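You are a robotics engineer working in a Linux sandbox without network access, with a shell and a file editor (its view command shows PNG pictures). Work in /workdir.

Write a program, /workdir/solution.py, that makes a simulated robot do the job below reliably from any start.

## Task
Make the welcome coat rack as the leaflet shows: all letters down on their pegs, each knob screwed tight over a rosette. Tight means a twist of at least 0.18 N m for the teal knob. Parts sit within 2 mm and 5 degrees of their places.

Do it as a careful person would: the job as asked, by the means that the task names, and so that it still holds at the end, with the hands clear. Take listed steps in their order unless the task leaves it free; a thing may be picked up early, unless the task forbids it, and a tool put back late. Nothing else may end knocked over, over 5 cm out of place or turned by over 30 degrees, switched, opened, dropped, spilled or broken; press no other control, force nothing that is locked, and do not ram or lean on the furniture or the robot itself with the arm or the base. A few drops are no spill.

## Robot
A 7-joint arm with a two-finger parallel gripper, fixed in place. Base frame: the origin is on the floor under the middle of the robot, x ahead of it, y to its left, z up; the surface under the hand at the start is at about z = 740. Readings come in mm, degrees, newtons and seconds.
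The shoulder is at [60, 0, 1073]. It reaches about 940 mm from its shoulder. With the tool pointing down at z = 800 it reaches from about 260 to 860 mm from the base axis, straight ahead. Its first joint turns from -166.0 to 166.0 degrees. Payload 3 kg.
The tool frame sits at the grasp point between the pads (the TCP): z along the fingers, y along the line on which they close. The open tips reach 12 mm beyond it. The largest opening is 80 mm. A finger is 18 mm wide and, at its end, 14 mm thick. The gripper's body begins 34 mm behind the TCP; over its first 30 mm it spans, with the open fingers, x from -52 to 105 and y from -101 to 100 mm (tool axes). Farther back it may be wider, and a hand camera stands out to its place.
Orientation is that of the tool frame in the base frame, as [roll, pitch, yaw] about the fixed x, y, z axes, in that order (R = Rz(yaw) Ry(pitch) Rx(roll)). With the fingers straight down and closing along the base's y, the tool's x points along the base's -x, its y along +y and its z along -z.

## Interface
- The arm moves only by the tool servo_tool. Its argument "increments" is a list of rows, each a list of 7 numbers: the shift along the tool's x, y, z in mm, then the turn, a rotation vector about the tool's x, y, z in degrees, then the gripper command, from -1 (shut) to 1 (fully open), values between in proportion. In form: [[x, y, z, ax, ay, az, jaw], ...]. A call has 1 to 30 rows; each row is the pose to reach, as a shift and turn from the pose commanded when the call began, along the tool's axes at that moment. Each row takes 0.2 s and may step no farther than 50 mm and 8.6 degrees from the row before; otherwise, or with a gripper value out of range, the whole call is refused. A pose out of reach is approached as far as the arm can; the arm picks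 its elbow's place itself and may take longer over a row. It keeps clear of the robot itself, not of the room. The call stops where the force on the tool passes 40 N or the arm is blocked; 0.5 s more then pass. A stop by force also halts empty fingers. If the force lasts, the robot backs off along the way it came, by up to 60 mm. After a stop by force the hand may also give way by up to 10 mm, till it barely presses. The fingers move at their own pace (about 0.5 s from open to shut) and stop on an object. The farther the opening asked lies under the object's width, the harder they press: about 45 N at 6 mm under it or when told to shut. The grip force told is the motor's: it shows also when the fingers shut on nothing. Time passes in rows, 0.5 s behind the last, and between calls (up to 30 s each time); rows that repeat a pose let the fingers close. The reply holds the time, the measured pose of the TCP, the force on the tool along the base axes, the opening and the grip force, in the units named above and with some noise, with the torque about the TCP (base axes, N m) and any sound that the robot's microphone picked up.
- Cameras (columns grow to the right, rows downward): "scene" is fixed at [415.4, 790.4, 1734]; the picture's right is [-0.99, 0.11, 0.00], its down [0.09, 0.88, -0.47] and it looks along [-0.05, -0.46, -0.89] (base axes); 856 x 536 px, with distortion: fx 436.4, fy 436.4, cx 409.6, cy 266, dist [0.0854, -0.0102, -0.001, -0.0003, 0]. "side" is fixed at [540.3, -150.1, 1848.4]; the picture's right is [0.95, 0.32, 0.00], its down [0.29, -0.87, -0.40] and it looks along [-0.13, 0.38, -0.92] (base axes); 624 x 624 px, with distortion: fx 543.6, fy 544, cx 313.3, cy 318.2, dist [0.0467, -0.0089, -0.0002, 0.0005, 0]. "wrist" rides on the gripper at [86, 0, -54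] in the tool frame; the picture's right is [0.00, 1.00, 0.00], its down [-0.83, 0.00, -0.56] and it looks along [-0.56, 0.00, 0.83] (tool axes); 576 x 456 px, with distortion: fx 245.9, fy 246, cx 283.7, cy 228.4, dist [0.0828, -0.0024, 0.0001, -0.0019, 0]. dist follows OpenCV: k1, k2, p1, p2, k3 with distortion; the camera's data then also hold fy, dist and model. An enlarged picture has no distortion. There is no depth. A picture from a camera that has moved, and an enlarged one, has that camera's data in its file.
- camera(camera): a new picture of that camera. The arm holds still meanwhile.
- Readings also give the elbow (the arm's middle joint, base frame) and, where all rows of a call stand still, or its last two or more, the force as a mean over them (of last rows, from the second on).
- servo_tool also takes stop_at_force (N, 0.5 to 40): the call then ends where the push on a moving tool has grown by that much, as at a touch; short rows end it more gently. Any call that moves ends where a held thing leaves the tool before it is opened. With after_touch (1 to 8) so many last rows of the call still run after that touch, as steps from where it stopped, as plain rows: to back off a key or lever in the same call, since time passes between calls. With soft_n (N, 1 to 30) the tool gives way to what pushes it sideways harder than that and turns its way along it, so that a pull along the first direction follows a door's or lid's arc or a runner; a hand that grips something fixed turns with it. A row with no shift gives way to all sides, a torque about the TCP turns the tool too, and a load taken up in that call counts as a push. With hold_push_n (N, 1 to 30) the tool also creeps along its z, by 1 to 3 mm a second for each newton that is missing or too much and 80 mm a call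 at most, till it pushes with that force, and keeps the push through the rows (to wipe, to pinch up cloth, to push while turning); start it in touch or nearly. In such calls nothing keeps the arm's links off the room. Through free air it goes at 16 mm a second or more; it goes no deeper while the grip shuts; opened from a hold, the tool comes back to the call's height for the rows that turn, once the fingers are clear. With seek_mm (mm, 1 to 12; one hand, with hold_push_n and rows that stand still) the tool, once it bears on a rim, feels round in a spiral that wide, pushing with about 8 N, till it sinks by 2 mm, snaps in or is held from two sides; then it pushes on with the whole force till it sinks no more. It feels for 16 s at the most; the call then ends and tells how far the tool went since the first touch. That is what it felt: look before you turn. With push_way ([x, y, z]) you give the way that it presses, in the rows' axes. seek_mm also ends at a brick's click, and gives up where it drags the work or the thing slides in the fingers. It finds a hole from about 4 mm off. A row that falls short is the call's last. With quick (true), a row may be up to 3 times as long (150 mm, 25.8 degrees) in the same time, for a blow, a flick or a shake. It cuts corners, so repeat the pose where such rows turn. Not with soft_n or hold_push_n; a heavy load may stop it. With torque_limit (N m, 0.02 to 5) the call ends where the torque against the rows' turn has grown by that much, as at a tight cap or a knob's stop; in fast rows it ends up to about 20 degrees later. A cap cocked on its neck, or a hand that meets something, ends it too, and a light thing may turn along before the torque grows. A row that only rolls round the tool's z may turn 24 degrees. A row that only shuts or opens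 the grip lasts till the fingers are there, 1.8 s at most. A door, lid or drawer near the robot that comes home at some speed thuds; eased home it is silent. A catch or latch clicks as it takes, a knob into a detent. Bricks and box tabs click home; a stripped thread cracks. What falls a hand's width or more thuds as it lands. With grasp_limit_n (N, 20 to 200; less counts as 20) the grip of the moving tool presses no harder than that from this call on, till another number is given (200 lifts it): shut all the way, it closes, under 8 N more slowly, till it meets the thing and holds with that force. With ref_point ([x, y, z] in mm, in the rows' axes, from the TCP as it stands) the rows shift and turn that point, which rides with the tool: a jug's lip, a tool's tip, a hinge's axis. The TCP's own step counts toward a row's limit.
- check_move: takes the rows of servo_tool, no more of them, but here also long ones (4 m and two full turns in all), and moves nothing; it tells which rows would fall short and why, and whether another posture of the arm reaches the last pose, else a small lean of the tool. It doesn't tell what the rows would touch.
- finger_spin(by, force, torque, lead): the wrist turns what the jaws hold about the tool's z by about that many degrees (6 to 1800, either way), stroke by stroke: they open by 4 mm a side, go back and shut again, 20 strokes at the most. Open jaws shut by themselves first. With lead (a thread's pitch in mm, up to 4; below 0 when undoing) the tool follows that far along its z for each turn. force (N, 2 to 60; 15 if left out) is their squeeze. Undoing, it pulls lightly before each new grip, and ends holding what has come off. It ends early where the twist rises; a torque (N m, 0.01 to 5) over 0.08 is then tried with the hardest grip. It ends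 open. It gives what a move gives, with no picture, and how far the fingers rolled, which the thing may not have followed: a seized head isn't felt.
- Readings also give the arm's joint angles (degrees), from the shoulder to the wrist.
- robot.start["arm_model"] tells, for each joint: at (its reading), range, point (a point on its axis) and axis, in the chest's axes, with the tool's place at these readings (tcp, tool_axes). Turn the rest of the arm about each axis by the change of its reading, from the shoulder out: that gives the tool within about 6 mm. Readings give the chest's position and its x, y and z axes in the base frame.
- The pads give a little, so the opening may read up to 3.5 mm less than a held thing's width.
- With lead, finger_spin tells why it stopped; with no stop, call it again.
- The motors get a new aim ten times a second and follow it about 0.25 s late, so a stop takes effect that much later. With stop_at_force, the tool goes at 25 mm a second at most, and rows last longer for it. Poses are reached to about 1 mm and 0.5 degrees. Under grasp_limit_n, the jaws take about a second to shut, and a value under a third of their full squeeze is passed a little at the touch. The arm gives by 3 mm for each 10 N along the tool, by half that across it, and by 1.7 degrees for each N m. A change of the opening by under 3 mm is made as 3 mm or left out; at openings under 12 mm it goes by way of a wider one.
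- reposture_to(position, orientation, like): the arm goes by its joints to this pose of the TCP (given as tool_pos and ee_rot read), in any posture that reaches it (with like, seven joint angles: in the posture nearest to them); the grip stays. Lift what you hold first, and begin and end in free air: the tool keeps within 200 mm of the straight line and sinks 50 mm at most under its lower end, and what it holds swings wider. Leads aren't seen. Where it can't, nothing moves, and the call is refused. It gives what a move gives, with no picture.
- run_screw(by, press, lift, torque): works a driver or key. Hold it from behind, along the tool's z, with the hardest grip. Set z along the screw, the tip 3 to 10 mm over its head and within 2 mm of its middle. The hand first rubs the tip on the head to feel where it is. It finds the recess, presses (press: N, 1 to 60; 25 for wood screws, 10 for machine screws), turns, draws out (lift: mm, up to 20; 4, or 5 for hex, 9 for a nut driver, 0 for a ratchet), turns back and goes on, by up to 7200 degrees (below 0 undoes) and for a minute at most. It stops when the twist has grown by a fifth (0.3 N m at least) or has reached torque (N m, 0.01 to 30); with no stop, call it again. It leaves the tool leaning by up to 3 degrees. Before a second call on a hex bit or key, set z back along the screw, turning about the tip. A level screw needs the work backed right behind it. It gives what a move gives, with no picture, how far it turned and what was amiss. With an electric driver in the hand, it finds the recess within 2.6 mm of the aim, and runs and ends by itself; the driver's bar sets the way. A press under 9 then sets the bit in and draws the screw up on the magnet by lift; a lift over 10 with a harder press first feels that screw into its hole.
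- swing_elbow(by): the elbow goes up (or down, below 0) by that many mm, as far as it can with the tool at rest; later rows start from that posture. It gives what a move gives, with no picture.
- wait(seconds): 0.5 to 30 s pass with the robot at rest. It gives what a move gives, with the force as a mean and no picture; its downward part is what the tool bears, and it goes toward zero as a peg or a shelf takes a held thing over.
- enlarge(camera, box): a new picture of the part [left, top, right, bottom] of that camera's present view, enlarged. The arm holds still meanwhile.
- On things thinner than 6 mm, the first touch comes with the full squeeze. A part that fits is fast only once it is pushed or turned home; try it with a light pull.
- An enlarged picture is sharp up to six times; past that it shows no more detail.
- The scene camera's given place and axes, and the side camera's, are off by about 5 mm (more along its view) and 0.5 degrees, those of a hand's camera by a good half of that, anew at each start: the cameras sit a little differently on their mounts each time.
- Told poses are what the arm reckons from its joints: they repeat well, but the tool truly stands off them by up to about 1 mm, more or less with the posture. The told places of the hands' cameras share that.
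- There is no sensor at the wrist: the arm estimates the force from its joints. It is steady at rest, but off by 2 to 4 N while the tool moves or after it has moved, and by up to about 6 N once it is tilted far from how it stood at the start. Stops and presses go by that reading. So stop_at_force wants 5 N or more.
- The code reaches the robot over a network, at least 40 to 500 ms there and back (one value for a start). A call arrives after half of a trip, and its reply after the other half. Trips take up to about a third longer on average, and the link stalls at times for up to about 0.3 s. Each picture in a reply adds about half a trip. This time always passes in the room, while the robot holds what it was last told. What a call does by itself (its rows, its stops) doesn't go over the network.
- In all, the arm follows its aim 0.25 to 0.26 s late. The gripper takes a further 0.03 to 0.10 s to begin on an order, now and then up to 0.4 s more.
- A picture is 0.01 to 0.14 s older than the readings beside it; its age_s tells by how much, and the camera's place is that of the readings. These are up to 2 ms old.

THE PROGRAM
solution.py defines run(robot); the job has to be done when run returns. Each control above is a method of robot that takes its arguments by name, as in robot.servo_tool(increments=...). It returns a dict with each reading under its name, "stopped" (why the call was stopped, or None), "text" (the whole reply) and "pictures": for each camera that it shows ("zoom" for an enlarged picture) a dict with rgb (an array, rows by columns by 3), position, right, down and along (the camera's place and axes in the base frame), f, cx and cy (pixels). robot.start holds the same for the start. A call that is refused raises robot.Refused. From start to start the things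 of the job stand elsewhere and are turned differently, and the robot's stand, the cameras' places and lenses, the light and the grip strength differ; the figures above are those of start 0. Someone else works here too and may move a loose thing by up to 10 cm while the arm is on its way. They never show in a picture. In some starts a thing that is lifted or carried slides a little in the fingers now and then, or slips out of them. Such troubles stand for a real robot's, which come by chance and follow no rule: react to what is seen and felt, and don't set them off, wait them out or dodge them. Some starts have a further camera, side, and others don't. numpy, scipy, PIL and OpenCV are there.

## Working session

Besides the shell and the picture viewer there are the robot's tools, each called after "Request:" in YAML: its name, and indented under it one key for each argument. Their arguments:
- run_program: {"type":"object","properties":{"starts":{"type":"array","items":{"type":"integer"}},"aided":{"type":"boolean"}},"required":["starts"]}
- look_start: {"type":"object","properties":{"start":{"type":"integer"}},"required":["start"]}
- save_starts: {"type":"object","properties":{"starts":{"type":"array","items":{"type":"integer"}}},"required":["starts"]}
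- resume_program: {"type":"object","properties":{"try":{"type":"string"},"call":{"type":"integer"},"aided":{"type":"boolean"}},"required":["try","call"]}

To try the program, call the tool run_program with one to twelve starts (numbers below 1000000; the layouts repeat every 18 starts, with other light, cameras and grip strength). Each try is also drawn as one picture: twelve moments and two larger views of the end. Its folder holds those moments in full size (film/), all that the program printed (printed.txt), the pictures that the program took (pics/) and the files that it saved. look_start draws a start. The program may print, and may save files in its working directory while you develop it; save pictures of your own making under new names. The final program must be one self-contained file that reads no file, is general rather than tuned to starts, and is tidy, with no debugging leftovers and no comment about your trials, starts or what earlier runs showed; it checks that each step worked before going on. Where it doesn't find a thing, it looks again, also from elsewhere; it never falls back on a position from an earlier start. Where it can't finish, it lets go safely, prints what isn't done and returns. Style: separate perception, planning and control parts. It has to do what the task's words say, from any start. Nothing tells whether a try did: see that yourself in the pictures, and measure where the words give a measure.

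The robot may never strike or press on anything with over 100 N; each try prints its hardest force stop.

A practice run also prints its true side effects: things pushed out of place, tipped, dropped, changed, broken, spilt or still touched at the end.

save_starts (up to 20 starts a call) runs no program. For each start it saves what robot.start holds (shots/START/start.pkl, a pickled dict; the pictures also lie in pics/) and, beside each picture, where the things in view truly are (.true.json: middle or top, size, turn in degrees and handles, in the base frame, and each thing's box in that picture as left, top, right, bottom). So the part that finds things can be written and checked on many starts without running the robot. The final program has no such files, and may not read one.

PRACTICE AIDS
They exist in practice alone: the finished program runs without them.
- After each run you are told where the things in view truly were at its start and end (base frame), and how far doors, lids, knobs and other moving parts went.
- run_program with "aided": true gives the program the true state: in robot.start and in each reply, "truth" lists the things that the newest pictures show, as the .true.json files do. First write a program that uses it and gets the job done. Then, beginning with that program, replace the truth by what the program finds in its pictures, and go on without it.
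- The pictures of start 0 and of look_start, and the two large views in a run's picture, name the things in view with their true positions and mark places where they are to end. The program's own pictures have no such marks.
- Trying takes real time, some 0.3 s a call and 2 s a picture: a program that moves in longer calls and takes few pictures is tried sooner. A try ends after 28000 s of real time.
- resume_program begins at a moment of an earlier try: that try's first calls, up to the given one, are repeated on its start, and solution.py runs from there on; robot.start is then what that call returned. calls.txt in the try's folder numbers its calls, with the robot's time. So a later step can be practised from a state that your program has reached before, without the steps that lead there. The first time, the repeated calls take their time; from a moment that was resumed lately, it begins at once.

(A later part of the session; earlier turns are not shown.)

```bash
cd /workdir && wc -l src/*.py && cat src/a_geometry.py src/b_shapes.py
```

```text
  173 src/a_geometry.py
  263 src/b_shapes.py
  350 src/c_perception.py
  377 src/d_planning.py
   89 src/e_control.py
  339 src/f_job.py
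 1591 total
"""Assembles the WELCOME coat rack: letters on their pegs, then rosettes, then knobs.

The file has five parts: geometry, shapes, perception, planning and control, and ends with the job
itself. Lengths are in mm, angles in degrees, and poses are 4 x 4 matrices in the base frame.
"""
import collections
import functools
import itertools
import math
from dataclasses import dataclass, field

import cv2
import numpy as np
from scipy.ndimage import gaussian_filter1d, map_coordinates
from scipy.optimize import least_squares
from scipy.spatial import ConvexHull
from scipy.spatial.transform import Rotation


# ======================================================================================
# Geometry
# ======================================================================================

UP = np.array([0.0, 0.0, 1.0])


def turn(rotvec):
    return Rotation.from_rotvec(np.asarray(rotvec, float), degrees=True).as_matrix()


def turn_vector(rotation):
    return Rotation.from_matrix(rotation).as_rotvec(degrees=True)


def make_pose(position, rotation=None):
    pose = np.eye(4)
    pose[:3, 3] = position
    if rotation is not None:
        pose[:3, :3] = rotation
    return pose


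def level_pose(x, y, z, yaw=0.0):
    return make_pose([x, y, z], turn([0, 0, yaw]))


def shifted(pose, shift):
    """The pose moved along the base axes."""
    return make_pose(pose[:3, 3] + shift, pose[:3, :3])


def nudged(pose, step):
    """The pose shifted along (step[:3]) and turned about (step[3:]) its own axes."""
    return pose @ make_pose(step[:3], turn(step[3:]))


def step_between(start, end):
    """The step by which nudged() takes start to end."""
    change = invert(start) @ end
    return np.r_[change[:3, 3], turn_vector(change[:3, :3])]


def invert(pose):
    return make_pose(-pose[:3, :3].T @ pose[:3, 3], pose[:3, :3].T)


def apply(pose, points):
    return np.asarray(points, float) @ pose[:3, :3].T + pose[:3, 3]


def unit(vectors):
    return vectors / np.maximum(np.linalg.norm(vectors, axis=-1, keepdims=True), 1e-9)


def heading(vector):
    return math.degrees(math.atan2(vector[1], vector[0]))


def angle_between(a, b):
    return math.degrees(math.acos(np.clip(unit(a) @ unit(b), -1, 1)))


def level_distance(a, b):
    return float(np.linalg.norm(a[:2, 3] - b[:2, 3]))


def at_height(points, z):
    return np.c_[points, np.full(len(points), float(z))]


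def arc(rx, ry, start=0.0, end=360.0, count=48, centre=(0.0, 0.0)):
    angles = np.radians(np.linspace(start, end, count, endpoint=abs(end - start) < 360))
    return np.c_[rx * np.cos(angles), ry * np.sin(angles)] + centre


def box_corners(xs, ys, zs):
    return np.array(list(itertools.product(xs, ys, zs)), float)


def along_loop(corners, spacing):
    """Evenly spaced places on a closed polygon, each as (side number, share of that side)."""
    lengths = np.linalg.norm(np.roll(corners, -1, axis=0) - corners, axis=1)
    ends = np.r_[0, np.cumsum(lengths)]
    places = np.arange(spacing / 2, ends[-1], spacing)
    side = np.searchsorted(ends, places, side="right") - 1
    return side, ((places - ends[side]) / lengths[side])[:, None]


def loop_points(corners, spacing):
    """Evenly spaced points of a closed polygon, with its direction at each."""
    side, share = along_loop(corners, spacing)
    steps = (np.roll(corners, -1, axis=0) - corners)[side]
    return corners[side] + share * steps, unit(steps)


def revolved(profile, count, centre=(0.0, 0.0)):
    """Points of the surface that a list of (radius, height) sweeps about an upright axis."""
    return np.vstack([at_height(arc(r, r, count=count, centre=centre), z) for r, z in profile])


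@dataclass
class Solid:
    """A convex body: its corners, the planes that bound it, and a margin all round."""
    corners: np.ndarray
    planes: np.ndarray
    margin: float = 0.0

    @classmethod
    def around(cls, points):
        hull = ConvexHull(points)
        return cls(hull.points[hull.vertices], np.unique(hull.equations.round(4), axis=0))

    def at(self, pose):
        return Solid(apply(pose, self.corners), self.planes @ invert(pose), self.margin)

    def grown(self, margin):
        return Solid(self.corners, self.planes, self.margin + margin)

    def heights(self, points):
        return points @ self.planes[:, :3].T + self.planes[:, 3] - self.margin

    def distance(self, points):
        """A lower bound of each point's distance from the body; negative inside it."""
        return self.heights(points).max(axis=-1)

    def hides(self, points, eye):
        """For each point, whether the body lies between it and the eye."""
        near, far = self.heights(points), self.heights(eye)
        with np.errstate(divide="ignore", invalid="ignore"):
            crossing = near / (near - far)
        enter = np.where(near > 0, np.where(far > 0, np.inf, crossing), 0).max(axis=1)
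        leave = np.where((near <= 0) & (far > 0), crossing, 1).min(axis=1)
        return enter < leave


class Cluster:
    """Several solids, stacked so that distances to them are quick to find."""

    def __init__(self, solids):
        self.corners = np.vstack([solid.corners for solid in solids])
        self.planes = np.vstack([solid.planes for solid in solids])
        self.margins = np.array([solid.margin for solid in solids])
        self.first_corners = np.cumsum([0] + [len(solid.corners) for solid in solids[:-1]])
        self.first_planes = np.cumsum([0] + [len(solid.planes) for solid in solids[:-1]])

    def separations(self, other, pose):
        heights = apply(pose, other.corners) @ self.planes[:, :3].T + self.planes[:, 3]
        return np.maximum.reduceat(np.minimum.reduceat(heights, other.first_corners), self.first_planes, 1)

    def clearance(self, other, pose):
        """A lower bound of the distance to another cluster that stands at this pose."""
        gaps = np.maximum(self.separations(other, pose), other.separations(self, invert(pose)).T)
        return float((gaps - self.margins - other.margins[:, None]).min())


# ======================================================================================
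# Shapes: what the kit, the leaflet and the hand look like
# ======================================================================================

class Slab:
    """Flat-topped material inside closed outlines, which have the material on their left."""

    def __init__(self, outlines, top, rounding, bottom=0.0, spacing=2.0, slack=0.25, crease=False):
        samples = [loop_points(outline, spacing) for outline in outlines]
        self.points, self.along = (np.vstack(column) for column in zip(*samples))
        self.out = self.along[:, ::-1] * [1, -1]
        self.top, self.bottom, self.rounding = top, bottom, rounding
        self.slack, self.crease = slack, crease
        self.origin = self.points.min(axis=0) - 3
        self.cells = np.zeros(self.cell(self.points.max(axis=0) + 3)[::-1], np.uint8)
        cv2.fillPoly(self.cells, [self.cell(outline) for outline in outlines], 1)

    def cell(self, points):
        return np.round(2 * (points - self.origin)).astype(np.int32)

    def covers(self, points):
        cells = np.clip(self.cell(points), 0, np.array(self.cells.shape[::-1]) - 1)
        return self.cells[cells[..., 1], cells[..., 0]] > 0

    def edges(self, eye):
        """Points and directions of the edges that an eye at this place sees."""
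        sight = eye - at_height(self.points, self.top)
        lean = np.arctan2(-(sight[:, :2] * self.out).sum(axis=1), sight[:, 2])
        facing = lean < 0
        rim = np.where(facing, math.pi / 4, lean)
        upper = np.c_[self.points + self.out * self.rounding * (np.cos(rim)[:, None] - 1),
                      self.top + self.rounding * (np.sin(rim) - 1)]
        lower = at_height(self.points, self.bottom)
        rise = (eye - lower)[:, :2] * (self.top - self.bottom) / (eye[2] - self.bottom)
        shaded = self.covers(self.points + self.out + rise * np.linspace(0, 1.1, 6)[:, None, None])
        see_upper = ~facing | (self.crease & (lean < -0.3))
        see_lower = facing & ~shaded.any(axis=0)
        along = at_height(self.along, 0)
        return (np.vstack([upper[see_upper], lower[see_lower]]),
                np.vstack([along[see_upper], along[see_lower]]))


class Turned:
    """A convex solid of revolution, seen by its silhouette."""

    def __init__(self, profile, centre=(0.0, 0.0), spacing=2.0, slack=0.25):
        self.points = revolved(profile, 40, centre)
        self.spacing, self.slack = spacing, slack

    def edges(self, eye):
        sight = self.points - eye
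        middle = sight.mean(axis=0)
        axes = np.linalg.svd(middle[None])[2]
        flat = sight @ axes[1:].T * (middle @ middle / (sight @ middle))[:, None]
        hull = cv2.convexHull(flat.astype(np.float32), returnPoints=False).ravel()
        side, share = along_loop(flat[hull], self.spacing)
        first, second = self.points[hull[side]], self.points[np.roll(hull, -1)[side]]
        return first + share * (second - first), unit(second - first)


class Line:
    """A closed line that shows from everywhere above, such as the rim of a hole."""

    def __init__(self, corners, spacing=1.5, slack=0.25):
        self.points, self.along = loop_points(corners, spacing)
        self.slack = slack

    def edges(self, _eye):
        return self.points, self.along


@dataclass
class Shape:
    """A thing's edges and its convex hull, in its own frame."""
    pieces: list
    corners: np.ndarray
    screens: list = field(default_factory=list)

    def __post_init__(self):
        self.solid = Solid.around(self.corners)

    def edges(self, eye):
        found = [piece.edges(eye) for piece in self.pieces]
        points, along = (np.vstack(column) for column in zip(*found))
        slack = np.concatenate([np.full(len(f[0]), p.slack) for f, p in zip(found, self.pieces)])
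        seen = np.ones(len(points), bool)
        for screen in self.screens:
            seen &= ~screen.hides(points, eye)
        return points[seen], along[seen], slack[seen]


def mirrored(right_half):
    """A whole outline from its right half, which starts and ends on the axis of symmetry."""
    half = np.array(right_half, float)
    return np.vstack([half, half[-2:0:-1] * [-1, 1]])


def ring(radius, height, centre=(0.0, 0.0)):
    return Line(at_height(arc(radius, radius, centre=centre), height))


LETTER_THICKNESS = 16.0
LETTER_OUTLINES = {
    "W": [mirrored([(0, -5.3), (10.0, -28), (21.2, -28), (35.8, 28), (22.1, 28), (13.8, -3.7),
                    (3.9, 18.7), (0, 18.7)])],
    "E": [np.array([(-20.6, -28), (19.5, -28), (19.5, -15.9), (-7.45, -15.9), (-7.45, -6.05),
                    (13.6, -6.05), (13.6, 6.05), (-7.45, 6.05), (-7.45, 15.9), (19.5, 15.9),
                    (19.5, 28), (-20.6, 28)])],
    "L": [np.array([(-18.8, -28), (18.25, -28), (18.25, -15.8), (-5.65, -15.8), (-5.65, 28),
                    (-18.8, 28)])],
    "C": [np.vstack([arc(25.95, 28.0, 30.8, 329.2), arc(12.95, 14.9, 331, 29)])],
    "O": [arc(27.1, 28.05), arc(13.85, 14.85)[::-1]],
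    "M": [mirrored([(0, -17.5), (3.2, -17.5), (16.8, 5.0), (16.8, -28), (30.05, -28), (30.05, 28),
                    (15.1, 28), (0, 2.85)])],
}
LETTER_HOLES = {
    "W": [(-26.27, 18.5), (26.27, 18.5)],
    "E": [(-14, -21.5), (-14, 21.5)],
    "L": [(-12.25, 21.5), (11.25, -22)],
    "C": [(0, -21.5), (0, 21.5)],
    "O": [(-20.5, 0), (20.5, 0)],
    "M": [(-23.5, -21.5), (23.5, -21.5)],
}


def letter_shape(kind):
    outlines = LETTER_OUTLINES[kind]
    holes = [ring(3.08, LETTER_THICKNESS, centre) for centre in LETTER_HOLES[kind]]
    hull = cv2.approxPolyDP(cv2.convexHull(outlines[0].astype(np.float32)), 0.5, True)[:, 0]
    return Shape([Slab(outlines, LETTER_THICKNESS, 0.8, crease=True), *holes],
                 np.vstack([at_height(hull, 0), at_height(hull, LETTER_THICKNESS)]))


def rosette_shape():
    circle = arc(1, 1, count=144)
    scallop = circle * (1 + 0.029 * np.cos(12 * np.arctan2(circle[:, 1:], circle[:, :1])))
    creases = [Line(at_height(radius * scallop, z), spacing=3.0) for radius, z in ((21.16, 10), (17.12, 8.45))]
    return Shape([Slab([23.7 * scallop], 8.0, 0.0, bottom=0.85, crease=True), *creases, ring(3.34, 10.0)],
                 revolved([(24.4, 0), (24.4, 10)], 12))


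KNOB_FOOT = [(10.55, 0), (8.9, 6)]
KNOB_NECK = [(8.6, 2), (8, 9), (9, 14)]
KNOB_BULB = [(8.8, 12.5), (12.9, 15.9), (17.3, 20.5), (18.05, 27.7), (15, 34), (5.35, 36.5)]


def knob_shape():
    screens = [Solid.around(revolved(p, 12)).grown(-0.2) for p in (KNOB_NECK, KNOB_BULB)]
    return Shape([Turned(KNOB_FOOT, spacing=1.0), Turned(KNOB_BULB, slack=0.5), ring(15, 34), ring(5.35, 36.5)],
                 revolved([(11, 0), (18.7, 21), (18.7, 29), (13, 37)], 8), screens)


SHAPES = {kind: letter_shape(kind) for kind in LETTER_OUTLINES}
SHAPES.update(rosette=rosette_shape(), knob=knob_shape())
ROUND_KINDS = ("rosette", "knob")
TWIN_YAWS = {"O": (0, 180), "rosette": range(0, 360, 30), "knob": range(0, 360, 30)}


def nearest_twin(kind, pose, other):
    """Of the poses in which a part looks the same as in this one, the nearest to the other."""
    twins = [pose @ level_pose(0, 0, 0, yaw) for yaw in TWIN_YAWS.get(kind, (0,))]
    return max(twins, key=lambda twin: twin[:3, 0] @ other[:3, 0])


@dataclass(eq=False)
class Part:
    kind: str
    pose: np.ndarray

    @property
    def solid(self):
        return SHAPES[self.kind].solid.at(self.pose)


@dataclass(eq=False)
class Seat:
    """A place in the plank's frame (origin on its top face) and the kind of part that goes there."""
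    kind: str
    place: tuple
    filled: bool = False


def leaflet_steps():
    """The seats, grouped and ordered as the steps of the leaflet."""
    word = [Seat(kind, (x, 35.0, 0.0)) for kind, x in
            zip("WELCOME", (-168.5, -103.0, -54.75, -0.5, 56.5, 123.5, 184.0))]
    studs = [(x, -41.0) for x in (-145.0, 0.0, 145.0)]
    return [word[:3], word[3:],
            [Seat("rosette", (*stud, 0.0)) for stud in studs],
            [Seat("knob", (*stud, 10.0)) for stud in studs]]


PLANK_HALF = np.array([235.0, 82.5])
PLANK_THICKNESS = 22.0
PEG = [(2.55, 0), (2.55, 13.75), (1.6, 15.3)]
STUD = [(3.1, 0), (3.1, 18.7), (2.1, 20.5)]
THREAD_PITCH = 1.0
THREAD_LENGTH = 6.1
PINS = [(PEG, np.add(seat.place[:2], hole)) for step in leaflet_steps()[:2] for seat in step
        for hole in LETTER_HOLES[seat.kind]]
PINS += [(STUD, np.array(seat.place[:2])) for seat in leaflet_steps()[2]]


def plank_shape():
    notches = [arc(18, 18, start, start - 90, 6, PLANK_HALF * corner) for start, corner in
               ((270, (1, 1)), (360, (-1, 1)), (90, (-1, -1)), (180, (1, -1)))]
    body = Slab([np.vstack(notches) - [0, 0.3]], 0.0, 3.2, bottom=-PLANK_THICKNESS, spacing=6.0, slack=0.6)
    return Shape([body, *(Turned(profile, centre) for profile, centre in PINS)],
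                 box_corners(*(PLANK_HALF[:, None] * [-1, 1]), (-PLANK_THICKNESS, 0)))


PLANK = plank_shape()
PIN_SOLIDS = [Solid.around(revolved(profile, 4, centre)) for profile, centre in PINS]


class Rack:
    """The plank with the parts that sit on it. They have some play, so their edges count for less."""

    def __init__(self, seats):
        self.members = [(SHAPES[seat.kind], np.array(seat.place)) for seat in seats]
        self.solids = [shape.solid.at(make_pose(place)) for shape, place in self.members]

    def edges(self, eye):
        found = [(None, *PLANK.edges(eye))]
        for (shape, place), solid in zip(self.members, self.solids):
            points, along, slack = (column[::3] for column in shape.edges(eye - place))
            found.append((solid, points + place, along, slack + 0.5))
        kept = []
        for own, points, along, slack in found:
            seen = np.ones(len(points), bool)
            for solid in self.solids:
                if solid is not own:
                    seen &= ~solid.hides(points, eye)
            kept.append((points[seen], along[seen], slack[seen]))
        return tuple(np.concatenate(column) for column in zip(*kept))


LEAFLET_HALF_WIDTH = 210.0
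LEAFLET = Solid.around([(x, y, z) for x in (-LEAFLET_HALF_WIDTH, LEAFLET_HALF_WIDTH)
                        for y, z in ((0, 0), (193, 0), (135, 265), (150, 265))])


FINGERTIP = 12.5
HAND_BODY = Solid.around(np.vstack([box_corners((-20, 20), (-93, 93), (-34,)),
                                    box_corners((-20, 20), (-101, 101), (-48, -110))]))
HAND_FITTINGS = [
    Solid.around(box_corners((-53, -20), (-17, 17), (-45, -82))),
    Solid.around([(x, y, z) for x, z in ((20, -70), (95, -49), (110, -69), (91, -83), (20, -110))
                  for y in (-14, 14)]),
    Solid.around(box_corners((-25, 25), (-90, 0), (-110, -150))),
    Solid.around(revolved([(48, -110), (52, -280)], 8))]
WRIST = Cluster([Solid.around(box_corners((-200, -33), (-130, 65), (-150, -280)))])


def hand_solids(opening):
    """The pads and shanks of both fingers and the gripper's body, in the tool frame."""
    half = opening / 2
    pad = box_corners((-9, 9), (half, half + 14), (-6, FINGERTIP))
    shank = np.vstack([box_corners((-9, 9), (half, half + 14), (-4,)),
                       box_corners((-11, 11), (half, half + 26), (-22, -36))])
    return [Solid.around(block * [1, side, 1]) for side in (-1, 1) for block in (pad, shank)] + [HAND_BODY]
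```

```bash
cd /workdir && cat src/c_perception.py
```

```text
# ======================================================================================
# Perception: from pictures to poses
# ======================================================================================

TABLE_HEIGHT = 740.0
WOOD_TONE = np.array([4.79, 4.56, 4.23])


def told_pose(picture):
    axes = np.column_stack([picture["right"], picture["down"], picture["along"]])
    return make_pose(picture["position"], Rotation.from_matrix(axes).as_matrix())


class View:
    """A picture with its camera's geometry, and the solids known to stand in its way."""

    def __init__(self, picture, pose=None, screens=()):
        self.pose = told_pose(picture) if pose is None else pose
        self.focal = np.array([picture["f"], picture.get("fy", picture["f"])])
        self.centre = np.array([picture["cx"], picture["cy"]])
        self.lens = picture.get("dist", np.zeros(5))
        self.size = np.array(picture["rgb"].shape[1::-1])
        self.screens = list(screens)
        self.light = picture["rgb"].astype(np.float32) + 8
        tone = np.log(self.light[::2, ::2])
        wood = tone[(np.abs(np.diff(tone - WOOD_TONE)) < 0.14).all(axis=2)]
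        self.wood = np.median(wood, axis=0) if len(wood) > 800 else WOOD_TONE

    @property
    def eye(self):
        return self.pose[:3, 3]

    def project(self, points):
        local = (points - self.eye) @ self.pose[:3, :3]
        x, y = np.clip(local[:, :2] / np.maximum(local[:, 2:], 1e-3), -2.5, 2.5).T
        k1, k2, p1, p2, k3 = self.lens
        r2 = x * x + y * y
        gain = 1 + r2 * (k1 + r2 * (k2 + r2 * k3))
        bent = np.c_[x * gain + 2 * p1 * x * y + p2 * (r2 + 2 * x * x),
                     y * gain + 2 * p2 * x * y + p1 * (r2 + 2 * y * y)]
        return bent * self.focal + self.centre

    def shows(self, points, screens=()):
        """For each point, whether it is in the picture and behind nothing that is known."""
        pixels = self.project(points)
        seen = ((pixels > 4) & (pixels < self.size - 5)).all(axis=1)
        for screen in [*self.screens, *screens]:
            seen[seen] = ~screen.hides(points[seen], self.eye)
        return seen

    def colours(self, pixels):
        return np.stack([map_coordinates(self.light[..., channel], [pixels[..., 1], pixels[..., 0]],
                                         order=1, mode="nearest") for channel in range(3)], axis=-1)

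    def tones(self, points):
        """The logarithm of each point's colour, relative to that of the table's wood."""
        return np.log(self.colours(self.project(points))) - self.wood

    def contrast(self, pixels, normals, offsets):
        """How sharply the colour changes along each normal, at each of the evenly spaced offsets."""
        colours = self.colours(pixels[:, None] + offsets[None, :, None] * normals[:, None])
        pitch = offsets[1] - offsets[0]
        slope = gaussian_filter1d(colours, 0.7 / pitch, axis=1, order=1, mode="nearest") / pitch
        slope /= colours.mean(axis=1, keepdims=True)
        grey = slope.mean(axis=2, keepdims=True)
        return np.linalg.norm(0.3 * grey + 1.5 * (slope - grey), axis=2)


# ---- fitting a shape's edges to a picture

EDGE_CONTRAST = 0.02


@dataclass
class Fit:
    pose: np.ndarray
    support: float = 0.0
    edge_count: int = 0
    information: np.ndarray = None


def expected_edges(view, shape, pose, pivot, screens):
    """The shape's visible edges: pixels, normals, expected scatter, and how steps of the pivot
    frame move each along its normal."""
    points, along, slack = shape.edges(apply(invert(pose), view.eye))
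    points, along = apply(pose, points), along @ pose[:3, :3].T
    seen = view.shows(points, screens)
    points, along, slack = points[seen], along[seen], slack[seen]
    pixels = view.project(points)
    normals = unit(view.project(points + 0.1 * along) - pixels)[:, ::-1] * [1, -1]
    local = apply(invert(pivot), points)
    motion = np.column_stack([((view.project(apply(nudged(pivot, 0.01 * step), local)) - pixels)
                               * normals).sum(axis=1) * 100 for step in np.eye(6)])
    scatter = np.hypot(0.5, slack * np.linalg.norm(motion[:, :3], axis=1))
    return pixels, normals, scatter, motion


def best_step(view, pixels, normals, motion, spread):
    """Of many steps scattered by spread, the one that lays the most edges on contrast."""
    steps = np.random.default_rng(0).normal(size=(3000, 6)) * spread
    steps[:1000] *= np.linspace(0, 1, 1000)[:, None]
    shifts = steps @ motion.T
    reach = min(math.ceil(np.abs(shifts).max()) + 2, 80)
    contrast = view.contrast(pixels, normals, np.arange(-reach, reach + 0.1, 0.5))
    merit = gaussian_filter1d(contrast / (contrast + 2 * EDGE_CONTRAST), 1 + 0.2 * shifts.std(), axis=1)
    index = np.clip(np.round(2 * (shifts + reach)).astype(int), 0, 4 * reach)
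    return steps[merit[np.arange(len(pixels)), index].sum(axis=1).argmax()]


def nearest_edges(view, pixels, normals, reach):
    """For each expected edge, the offset of the real one beside it; NaN where there is none."""
    offsets = np.arange(-reach.max() - 2, reach.max() + 2, 0.25)
    contrast = view.contrast(pixels, normals, offsets)
    before, here, after = contrast[:, :-2], contrast[:, 1:-1], contrast[:, 2:]
    nearness = np.maximum(1 - (offsets[1:-1] / reach[:, None]) ** 2, 0)
    merit = np.sqrt(here) * nearness * ((here >= before) & (here > after) & (here > EDGE_CONTRAST))
    best = np.arange(len(pixels)), merit.argmax(axis=1)
    bend = np.minimum((before - 2 * here + after)[best], -1e-9)
    found = offsets[1:-1][best[1]] + 0.125 * (before - after)[best] / bend
    return np.where(merit[best] > 0, found, np.nan)


def fit_shape(view, shape, guess, spread, pivot=None, screens=(), search=True):
    """The pose near the guess at which the shape's edges lie on the picture's.

    spread gives the doubt about the guess, as a step of the pivot frame (the shape's own if none)."""
    pivot = guess if pivot is None else pivot
    hold, spread = invert(pivot) @ guess, np.maximum(spread, 1e-3)
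    moved = pivot
    for stage in [1.0, 0.4] * search + [None] * 3:
        pixels, normals, scatter, motion = expected_edges(view, shape, moved @ hold, moved, screens)
        if len(pixels) < 20:
            return Fit(guess)
        if stage:
            moved = nudged(moved, best_step(view, pixels, normals, motion, stage * spread))
            continue
        offsets = nearest_edges(view, pixels, normals, 1.5 + 2.5 * scatter)
        found = np.isfinite(offsets)
        rows, targets = (motion / scatter[:, None])[found], (offsets / scatter)[found]
        drift, step = step_between(pivot, moved), np.zeros(6)
        for _ in range(6):
            weighted = rows / (1 + (targets - rows @ step) ** 2)[:, None]
            information = weighted.T @ rows
            step = np.linalg.solve(information + np.diag(spread ** -2),
                                   weighted.T @ targets - drift / spread ** 2)
        moved = nudged(moved, step)
    support = (np.abs(targets - rows @ step) < 1).sum() / len(pixels)
    return Fit(moved @ hold, support, len(pixels), information)


def mount_correction(views, fits):
    """How the hand camera truly sits against its told place, and where the plank truly lies, from
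    fits of the plank in several uncorrected views."""
    level = fits[0].pose
    level = level_pose(*level[:2, 3], TABLE_HEIGHT + PLANK_THICKNESS, heading(level[:3, 0]))
    doubt = np.array([3, 3, 3, 0.4, 0.4, 0.4, 50, 50, 1.0, 0.05, 0.05, 10])
    roots = [np.linalg.cholesky(np.linalg.inv(np.linalg.inv(fit.information) + np.diag(
        [0.02, 0.02, 0.02, 0.001, 0.001, 0.001]))).T for fit in fits]

    def misfit(values):
        plank = nudged(level, values[6:])
        return np.concatenate([values / doubt] + [
            root @ step_between(fit.pose, view.pose @ invert(nudged(view.pose, values[:6])) @ plank)
            for view, fit, root in zip(views, fits, roots)])

    values = least_squares(misfit, np.zeros(12), loss="soft_l1", f_scale=2.0).x
    return values[:6], nudged(level, values[6:])


# ---- finding things in a map of the table

class Overhead:
    """Views blended into a map of a level patch, as if seen from straight above."""

    def __init__(self, views, frame, size, grain, screens=()):
        self.frame, self.grain = frame, grain
        self.half = np.ceil(np.divide(size, 2 * grain)).astype(int)
        xs, ys = np.meshgrid(*(np.arange(-n, n + 1) * grain for n in self.half))
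        self.points = apply(frame, at_height(np.c_[xs.ravel(), ys.ravel()], 0))
        total, weight = np.zeros((xs.size, 3)), np.zeros(xs.size)
        for view in views:
            seen = view.shows(self.points, screens)
            sight = view.eye - self.points[seen]
            worth = (sight[:, 2] / (sight ** 2).sum(axis=1) * 300) ** 6
            total[seen] += view.tones(self.points[seen]) * worth[:, None]
            weight[seen] += worth
        self.seen = (weight > 0).reshape(xs.shape)
        tone = total / np.maximum(weight, 1e-30)[:, None]
        self.red, self.green, self.blue = np.float32(tone.T.reshape(3, *xs.shape))

    def stencil(self, draw, size, yaw):
        """The values of draw at the points of a square patch that is turned by yaw."""
        count = math.ceil(size / 2 / self.grain)
        xs, ys = np.meshgrid(*[np.arange(-count, count + 1) * self.grain] * 2)
        return np.float32(draw(np.stack([xs, ys], axis=-1) @ turn([0, 0, yaw])[:2, :2]))

    def matches(self, layer, draw, size, yaws, least, apart, normalised=False):
        """The (score, pose) of places where the layer looks like draw, best first. draw gives +1
        on the thing, -1 around it and 0 elsewhere."""
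        best, best_yaw = np.full(layer.shape, -np.inf), np.zeros(layer.shape)
        for yaw in yaws:
            stencil = self.stencil(draw, size, yaw)
            inside, around = np.float32(stencil > 0), np.float32(stencil < 0)
            score = self.mean(layer, inside) - self.mean(layer, around)
            if normalised:
                both, share = inside + around, inside.sum() / (inside + around).sum()
                variance = self.mean(layer ** 2, both) - self.mean(layer, both) ** 2
                score *= np.sqrt(share * (1 - share) / (variance + 0.01))
            best_yaw[score > best] = yaw
            best = np.maximum(best, score)
        found = []
        while best.max() > least and len(found) < 12:
            row, column = np.unravel_index(best.argmax(), best.shape)
            place = (np.array([column, row]) - self.half) * self.grain
            found.append((best.max(), self.frame @ level_pose(*place, 0, best_yaw[row, column])))
            cv2.circle(best, (int(column), int(row)), int(apart / self.grain), -np.inf, -1)
        return found

    @staticmethod
    def mean(layer, mask):
        return cv2.filter2D(layer, -1, mask / mask.sum(), borderType=cv2.BORDER_CONSTANT)


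def framed_box(points, half, border):
    beyond = (np.abs(points) - half).max(axis=-1)
    return 2.0 * (beyond < 0) - (beyond < border)


def find_plank(views, around, size, shoulder):
    """The plank's rough pose in a square about a point, turned with its pegs away from the robot."""
    top = Overhead(views, level_pose(*around[:2], TABLE_HEIGHT + PLANK_THICKNESS), (size, size), 4.0)
    blueness = np.clip(top.blue - top.red - 0.45, -0.4, 0.4) * top.seen
    found = top.matches(blueness, lambda p: framed_box(p, PLANK_HALF, 30), 580, range(0, 180, 2), 0.3, size)
    if not found:
        return None
    pose = found[0][1]
    return pose if pose[:3, 1] @ (pose[:3, 3] - shoulder) > 0 else pose @ level_pose(0, 0, 0, 180)


@dataclass
class Table:
    """The table top: a frame at its middle, turned about like the plank, and half its sides."""
    frame: np.ndarray
    half: np.ndarray

    def margin(self, points):
        """How far inside the edges each point lies."""
        return (self.half - np.abs(apply(invert(self.frame), points)[..., :2])).min(axis=-1)


def find_table(views, plank):
    frame = shifted(plank @ level_pose(0, 100, 0), -PLANK_THICKNESS * UP)
    top = Overhead(views, frame, (1500, 1100), 3.0)
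    wood = top.seen & (np.abs(top.red - top.blue) < 0.22) & (top.red > -0.9)
    wood = cv2.morphologyEx(np.uint8(wood), cv2.MORPH_OPEN, np.ones((7, 7)))
    wood[PLANK.solid.at(plank).grown(40).distance(top.points).reshape(wood.shape) < 0] = 1
    labels = cv2.connectedComponents(wood)[1]
    cells = np.argwhere(labels == labels[top.half[1] - round(100 / top.grain), top.half[0]])
    points = (cells[:, ::-1] - top.half) * top.grain
    boxes = {yaw: np.percentile(points @ turn([0, 0, yaw])[:2, :2], [0.3, 99.7], axis=0)
             for yaw in np.arange(-25, 25.1, 0.5)}
    yaw = min(boxes, key=lambda yaw: np.prod(np.diff(boxes[yaw], axis=0)))
    low, high = boxes[yaw]
    return Table(frame @ level_pose(0, 0, 0, yaw) @ level_pose(*(low + high) / 2, 0), (high - low) / 2 + 3)


def find_leaflet(views, plank):
    """The pose of the middle of the leaflet's lower edge, which stands behind the plank."""
    frame = shifted(plank @ level_pose(0, 190, 0), -PLANK_THICKNESS * UP)
    top = Overhead(views, frame, (900, 420), 3.0, [PLANK.solid.at(plank)])
    paper = np.clip(top.blue, 0, 0.7) * top.seen

    def lower_margin(points):
        points = points - [0, 9]
        return framed_box(points, (LEAFLET_HALF_WIDTH, 9), 24) * (points[..., 1] < 9)

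    found = top.matches(paper, lower_margin, 490, range(-30, 31), 0.3, 900)
    return found[0][1] if found else None


def letter_stencil(kind):
    slab = SHAPES[kind].pieces[0]
    return lambda points: 2.0 * slab.covers(points) - (SHAPES[kind].solid.distance(
        np.dstack([points, np.ones(points.shape[:2])])) < 7)


def disc_stencil(radius):
    return lambda points: (2.0 * (np.linalg.norm(points, axis=-1) < radius)
                           - (np.linalg.norm(points, axis=-1) < radius + 8))


def likely_places(views, table, screens):
    """The (score, kind, rough pose) of all that looks like a part lying on the table."""
    def overhead(height):
        top = Overhead(views, shifted(table.frame, height * UP), 2 * table.half + 60, 2.0, screens)
        return top, top.seen & (table.margin(top.points) > -5).reshape(top.seen.shape)

    top, valid = overhead(LETTER_THICKNESS)
    pale = np.clip(top.blue, 0, 1.2) * valid
    found = {kind: top.matches(pale, letter_stencil(kind), 106, range(0, 360, 6), 0.6, 40, True)
             for kind in LETTER_OUTLINES}
    top, valid = overhead(8.0)
    gold = np.clip(np.minimum(top.green - top.blue, top.red - top.green + 0.35), 0, 0.3) / 0.3
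    found["rosette"] = top.matches(gold * valid, disc_stencil(24), 66, [0], 0.4, 40)
    top, valid = overhead(27.0)
    warmth, yellowness = top.red - top.green, top.green - top.blue
    teal = np.clip(np.minimum(0.57 * yellowness - 0.82 * warmth, -warmth), 0, 0.15) / 0.15
    found["knob"] = top.matches(teal * valid, disc_stencil(18), 54, [0], 0.4, 34)
    return [(score, kind, shifted(pose, (table.frame[2, 3] - pose[2, 3]) * UP))
            for kind, places in found.items() for score, pose in places]


def clearest_views(views, point, screens):
    """The views that show a point, those with the nearest and steepest look at it first."""
    def worth(view):
        sight = view.eye - point
        return sight[2] / (sight @ sight)

    around = point + at_height(arc(30, 30, count=6), 10)
    return sorted((view for view in views if view.shows(around, screens).sum() >= 4), key=worth, reverse=True)


YAW_GUESSES = {"O": range(0, 180, 15), "rosette": (0, 10, 20)}
LEAST_MERIT = {"rosette": 1.0, "knob": 1.0}


def fit_lying(view, kind, guess, doubt, screens):
    """The fit of a part that stands level at the guess's height, about doubt mm from the guess."""
    spread = np.array([doubt, doubt, 0.1, 0.05, 0.05, 0.0 if kind == "knob" else 4.0])
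    return max((fit_shape(view, SHAPES[kind], guess @ level_pose(0, 0, 0, yaw), spread, screens=screens)
                for yaw in YAW_GUESSES.get(kind, (0,))), key=lambda fit: fit.support)


def find_parts(views, table, screens, wanted):
    """The parts on the table, as many of each kind as the list of wanted kinds has."""
    guesses = []
    for score, kind, pose in likely_places(views, table, screens):
        for view in clearest_views(views, pose[:3, 3], screens)[:2]:
            fit = fit_lying(view, kind, pose, 3.0, screens)
            if score + fit.support > LEAST_MERIT.get(kind, 1.3):
                guesses.append((score + fit.support, Part(kind, fit.pose)))
    distinct, parts = [], []
    for _, part in sorted(guesses, key=lambda guess: -guess[0]):
        if all(level_distance(part.pose, other.pose) > 35 for other in distinct):
            distinct.append(part)
            if sum(other.kind == part.kind for other in parts) < wanted.count(part.kind):
                parts.append(part)
    return parts
```

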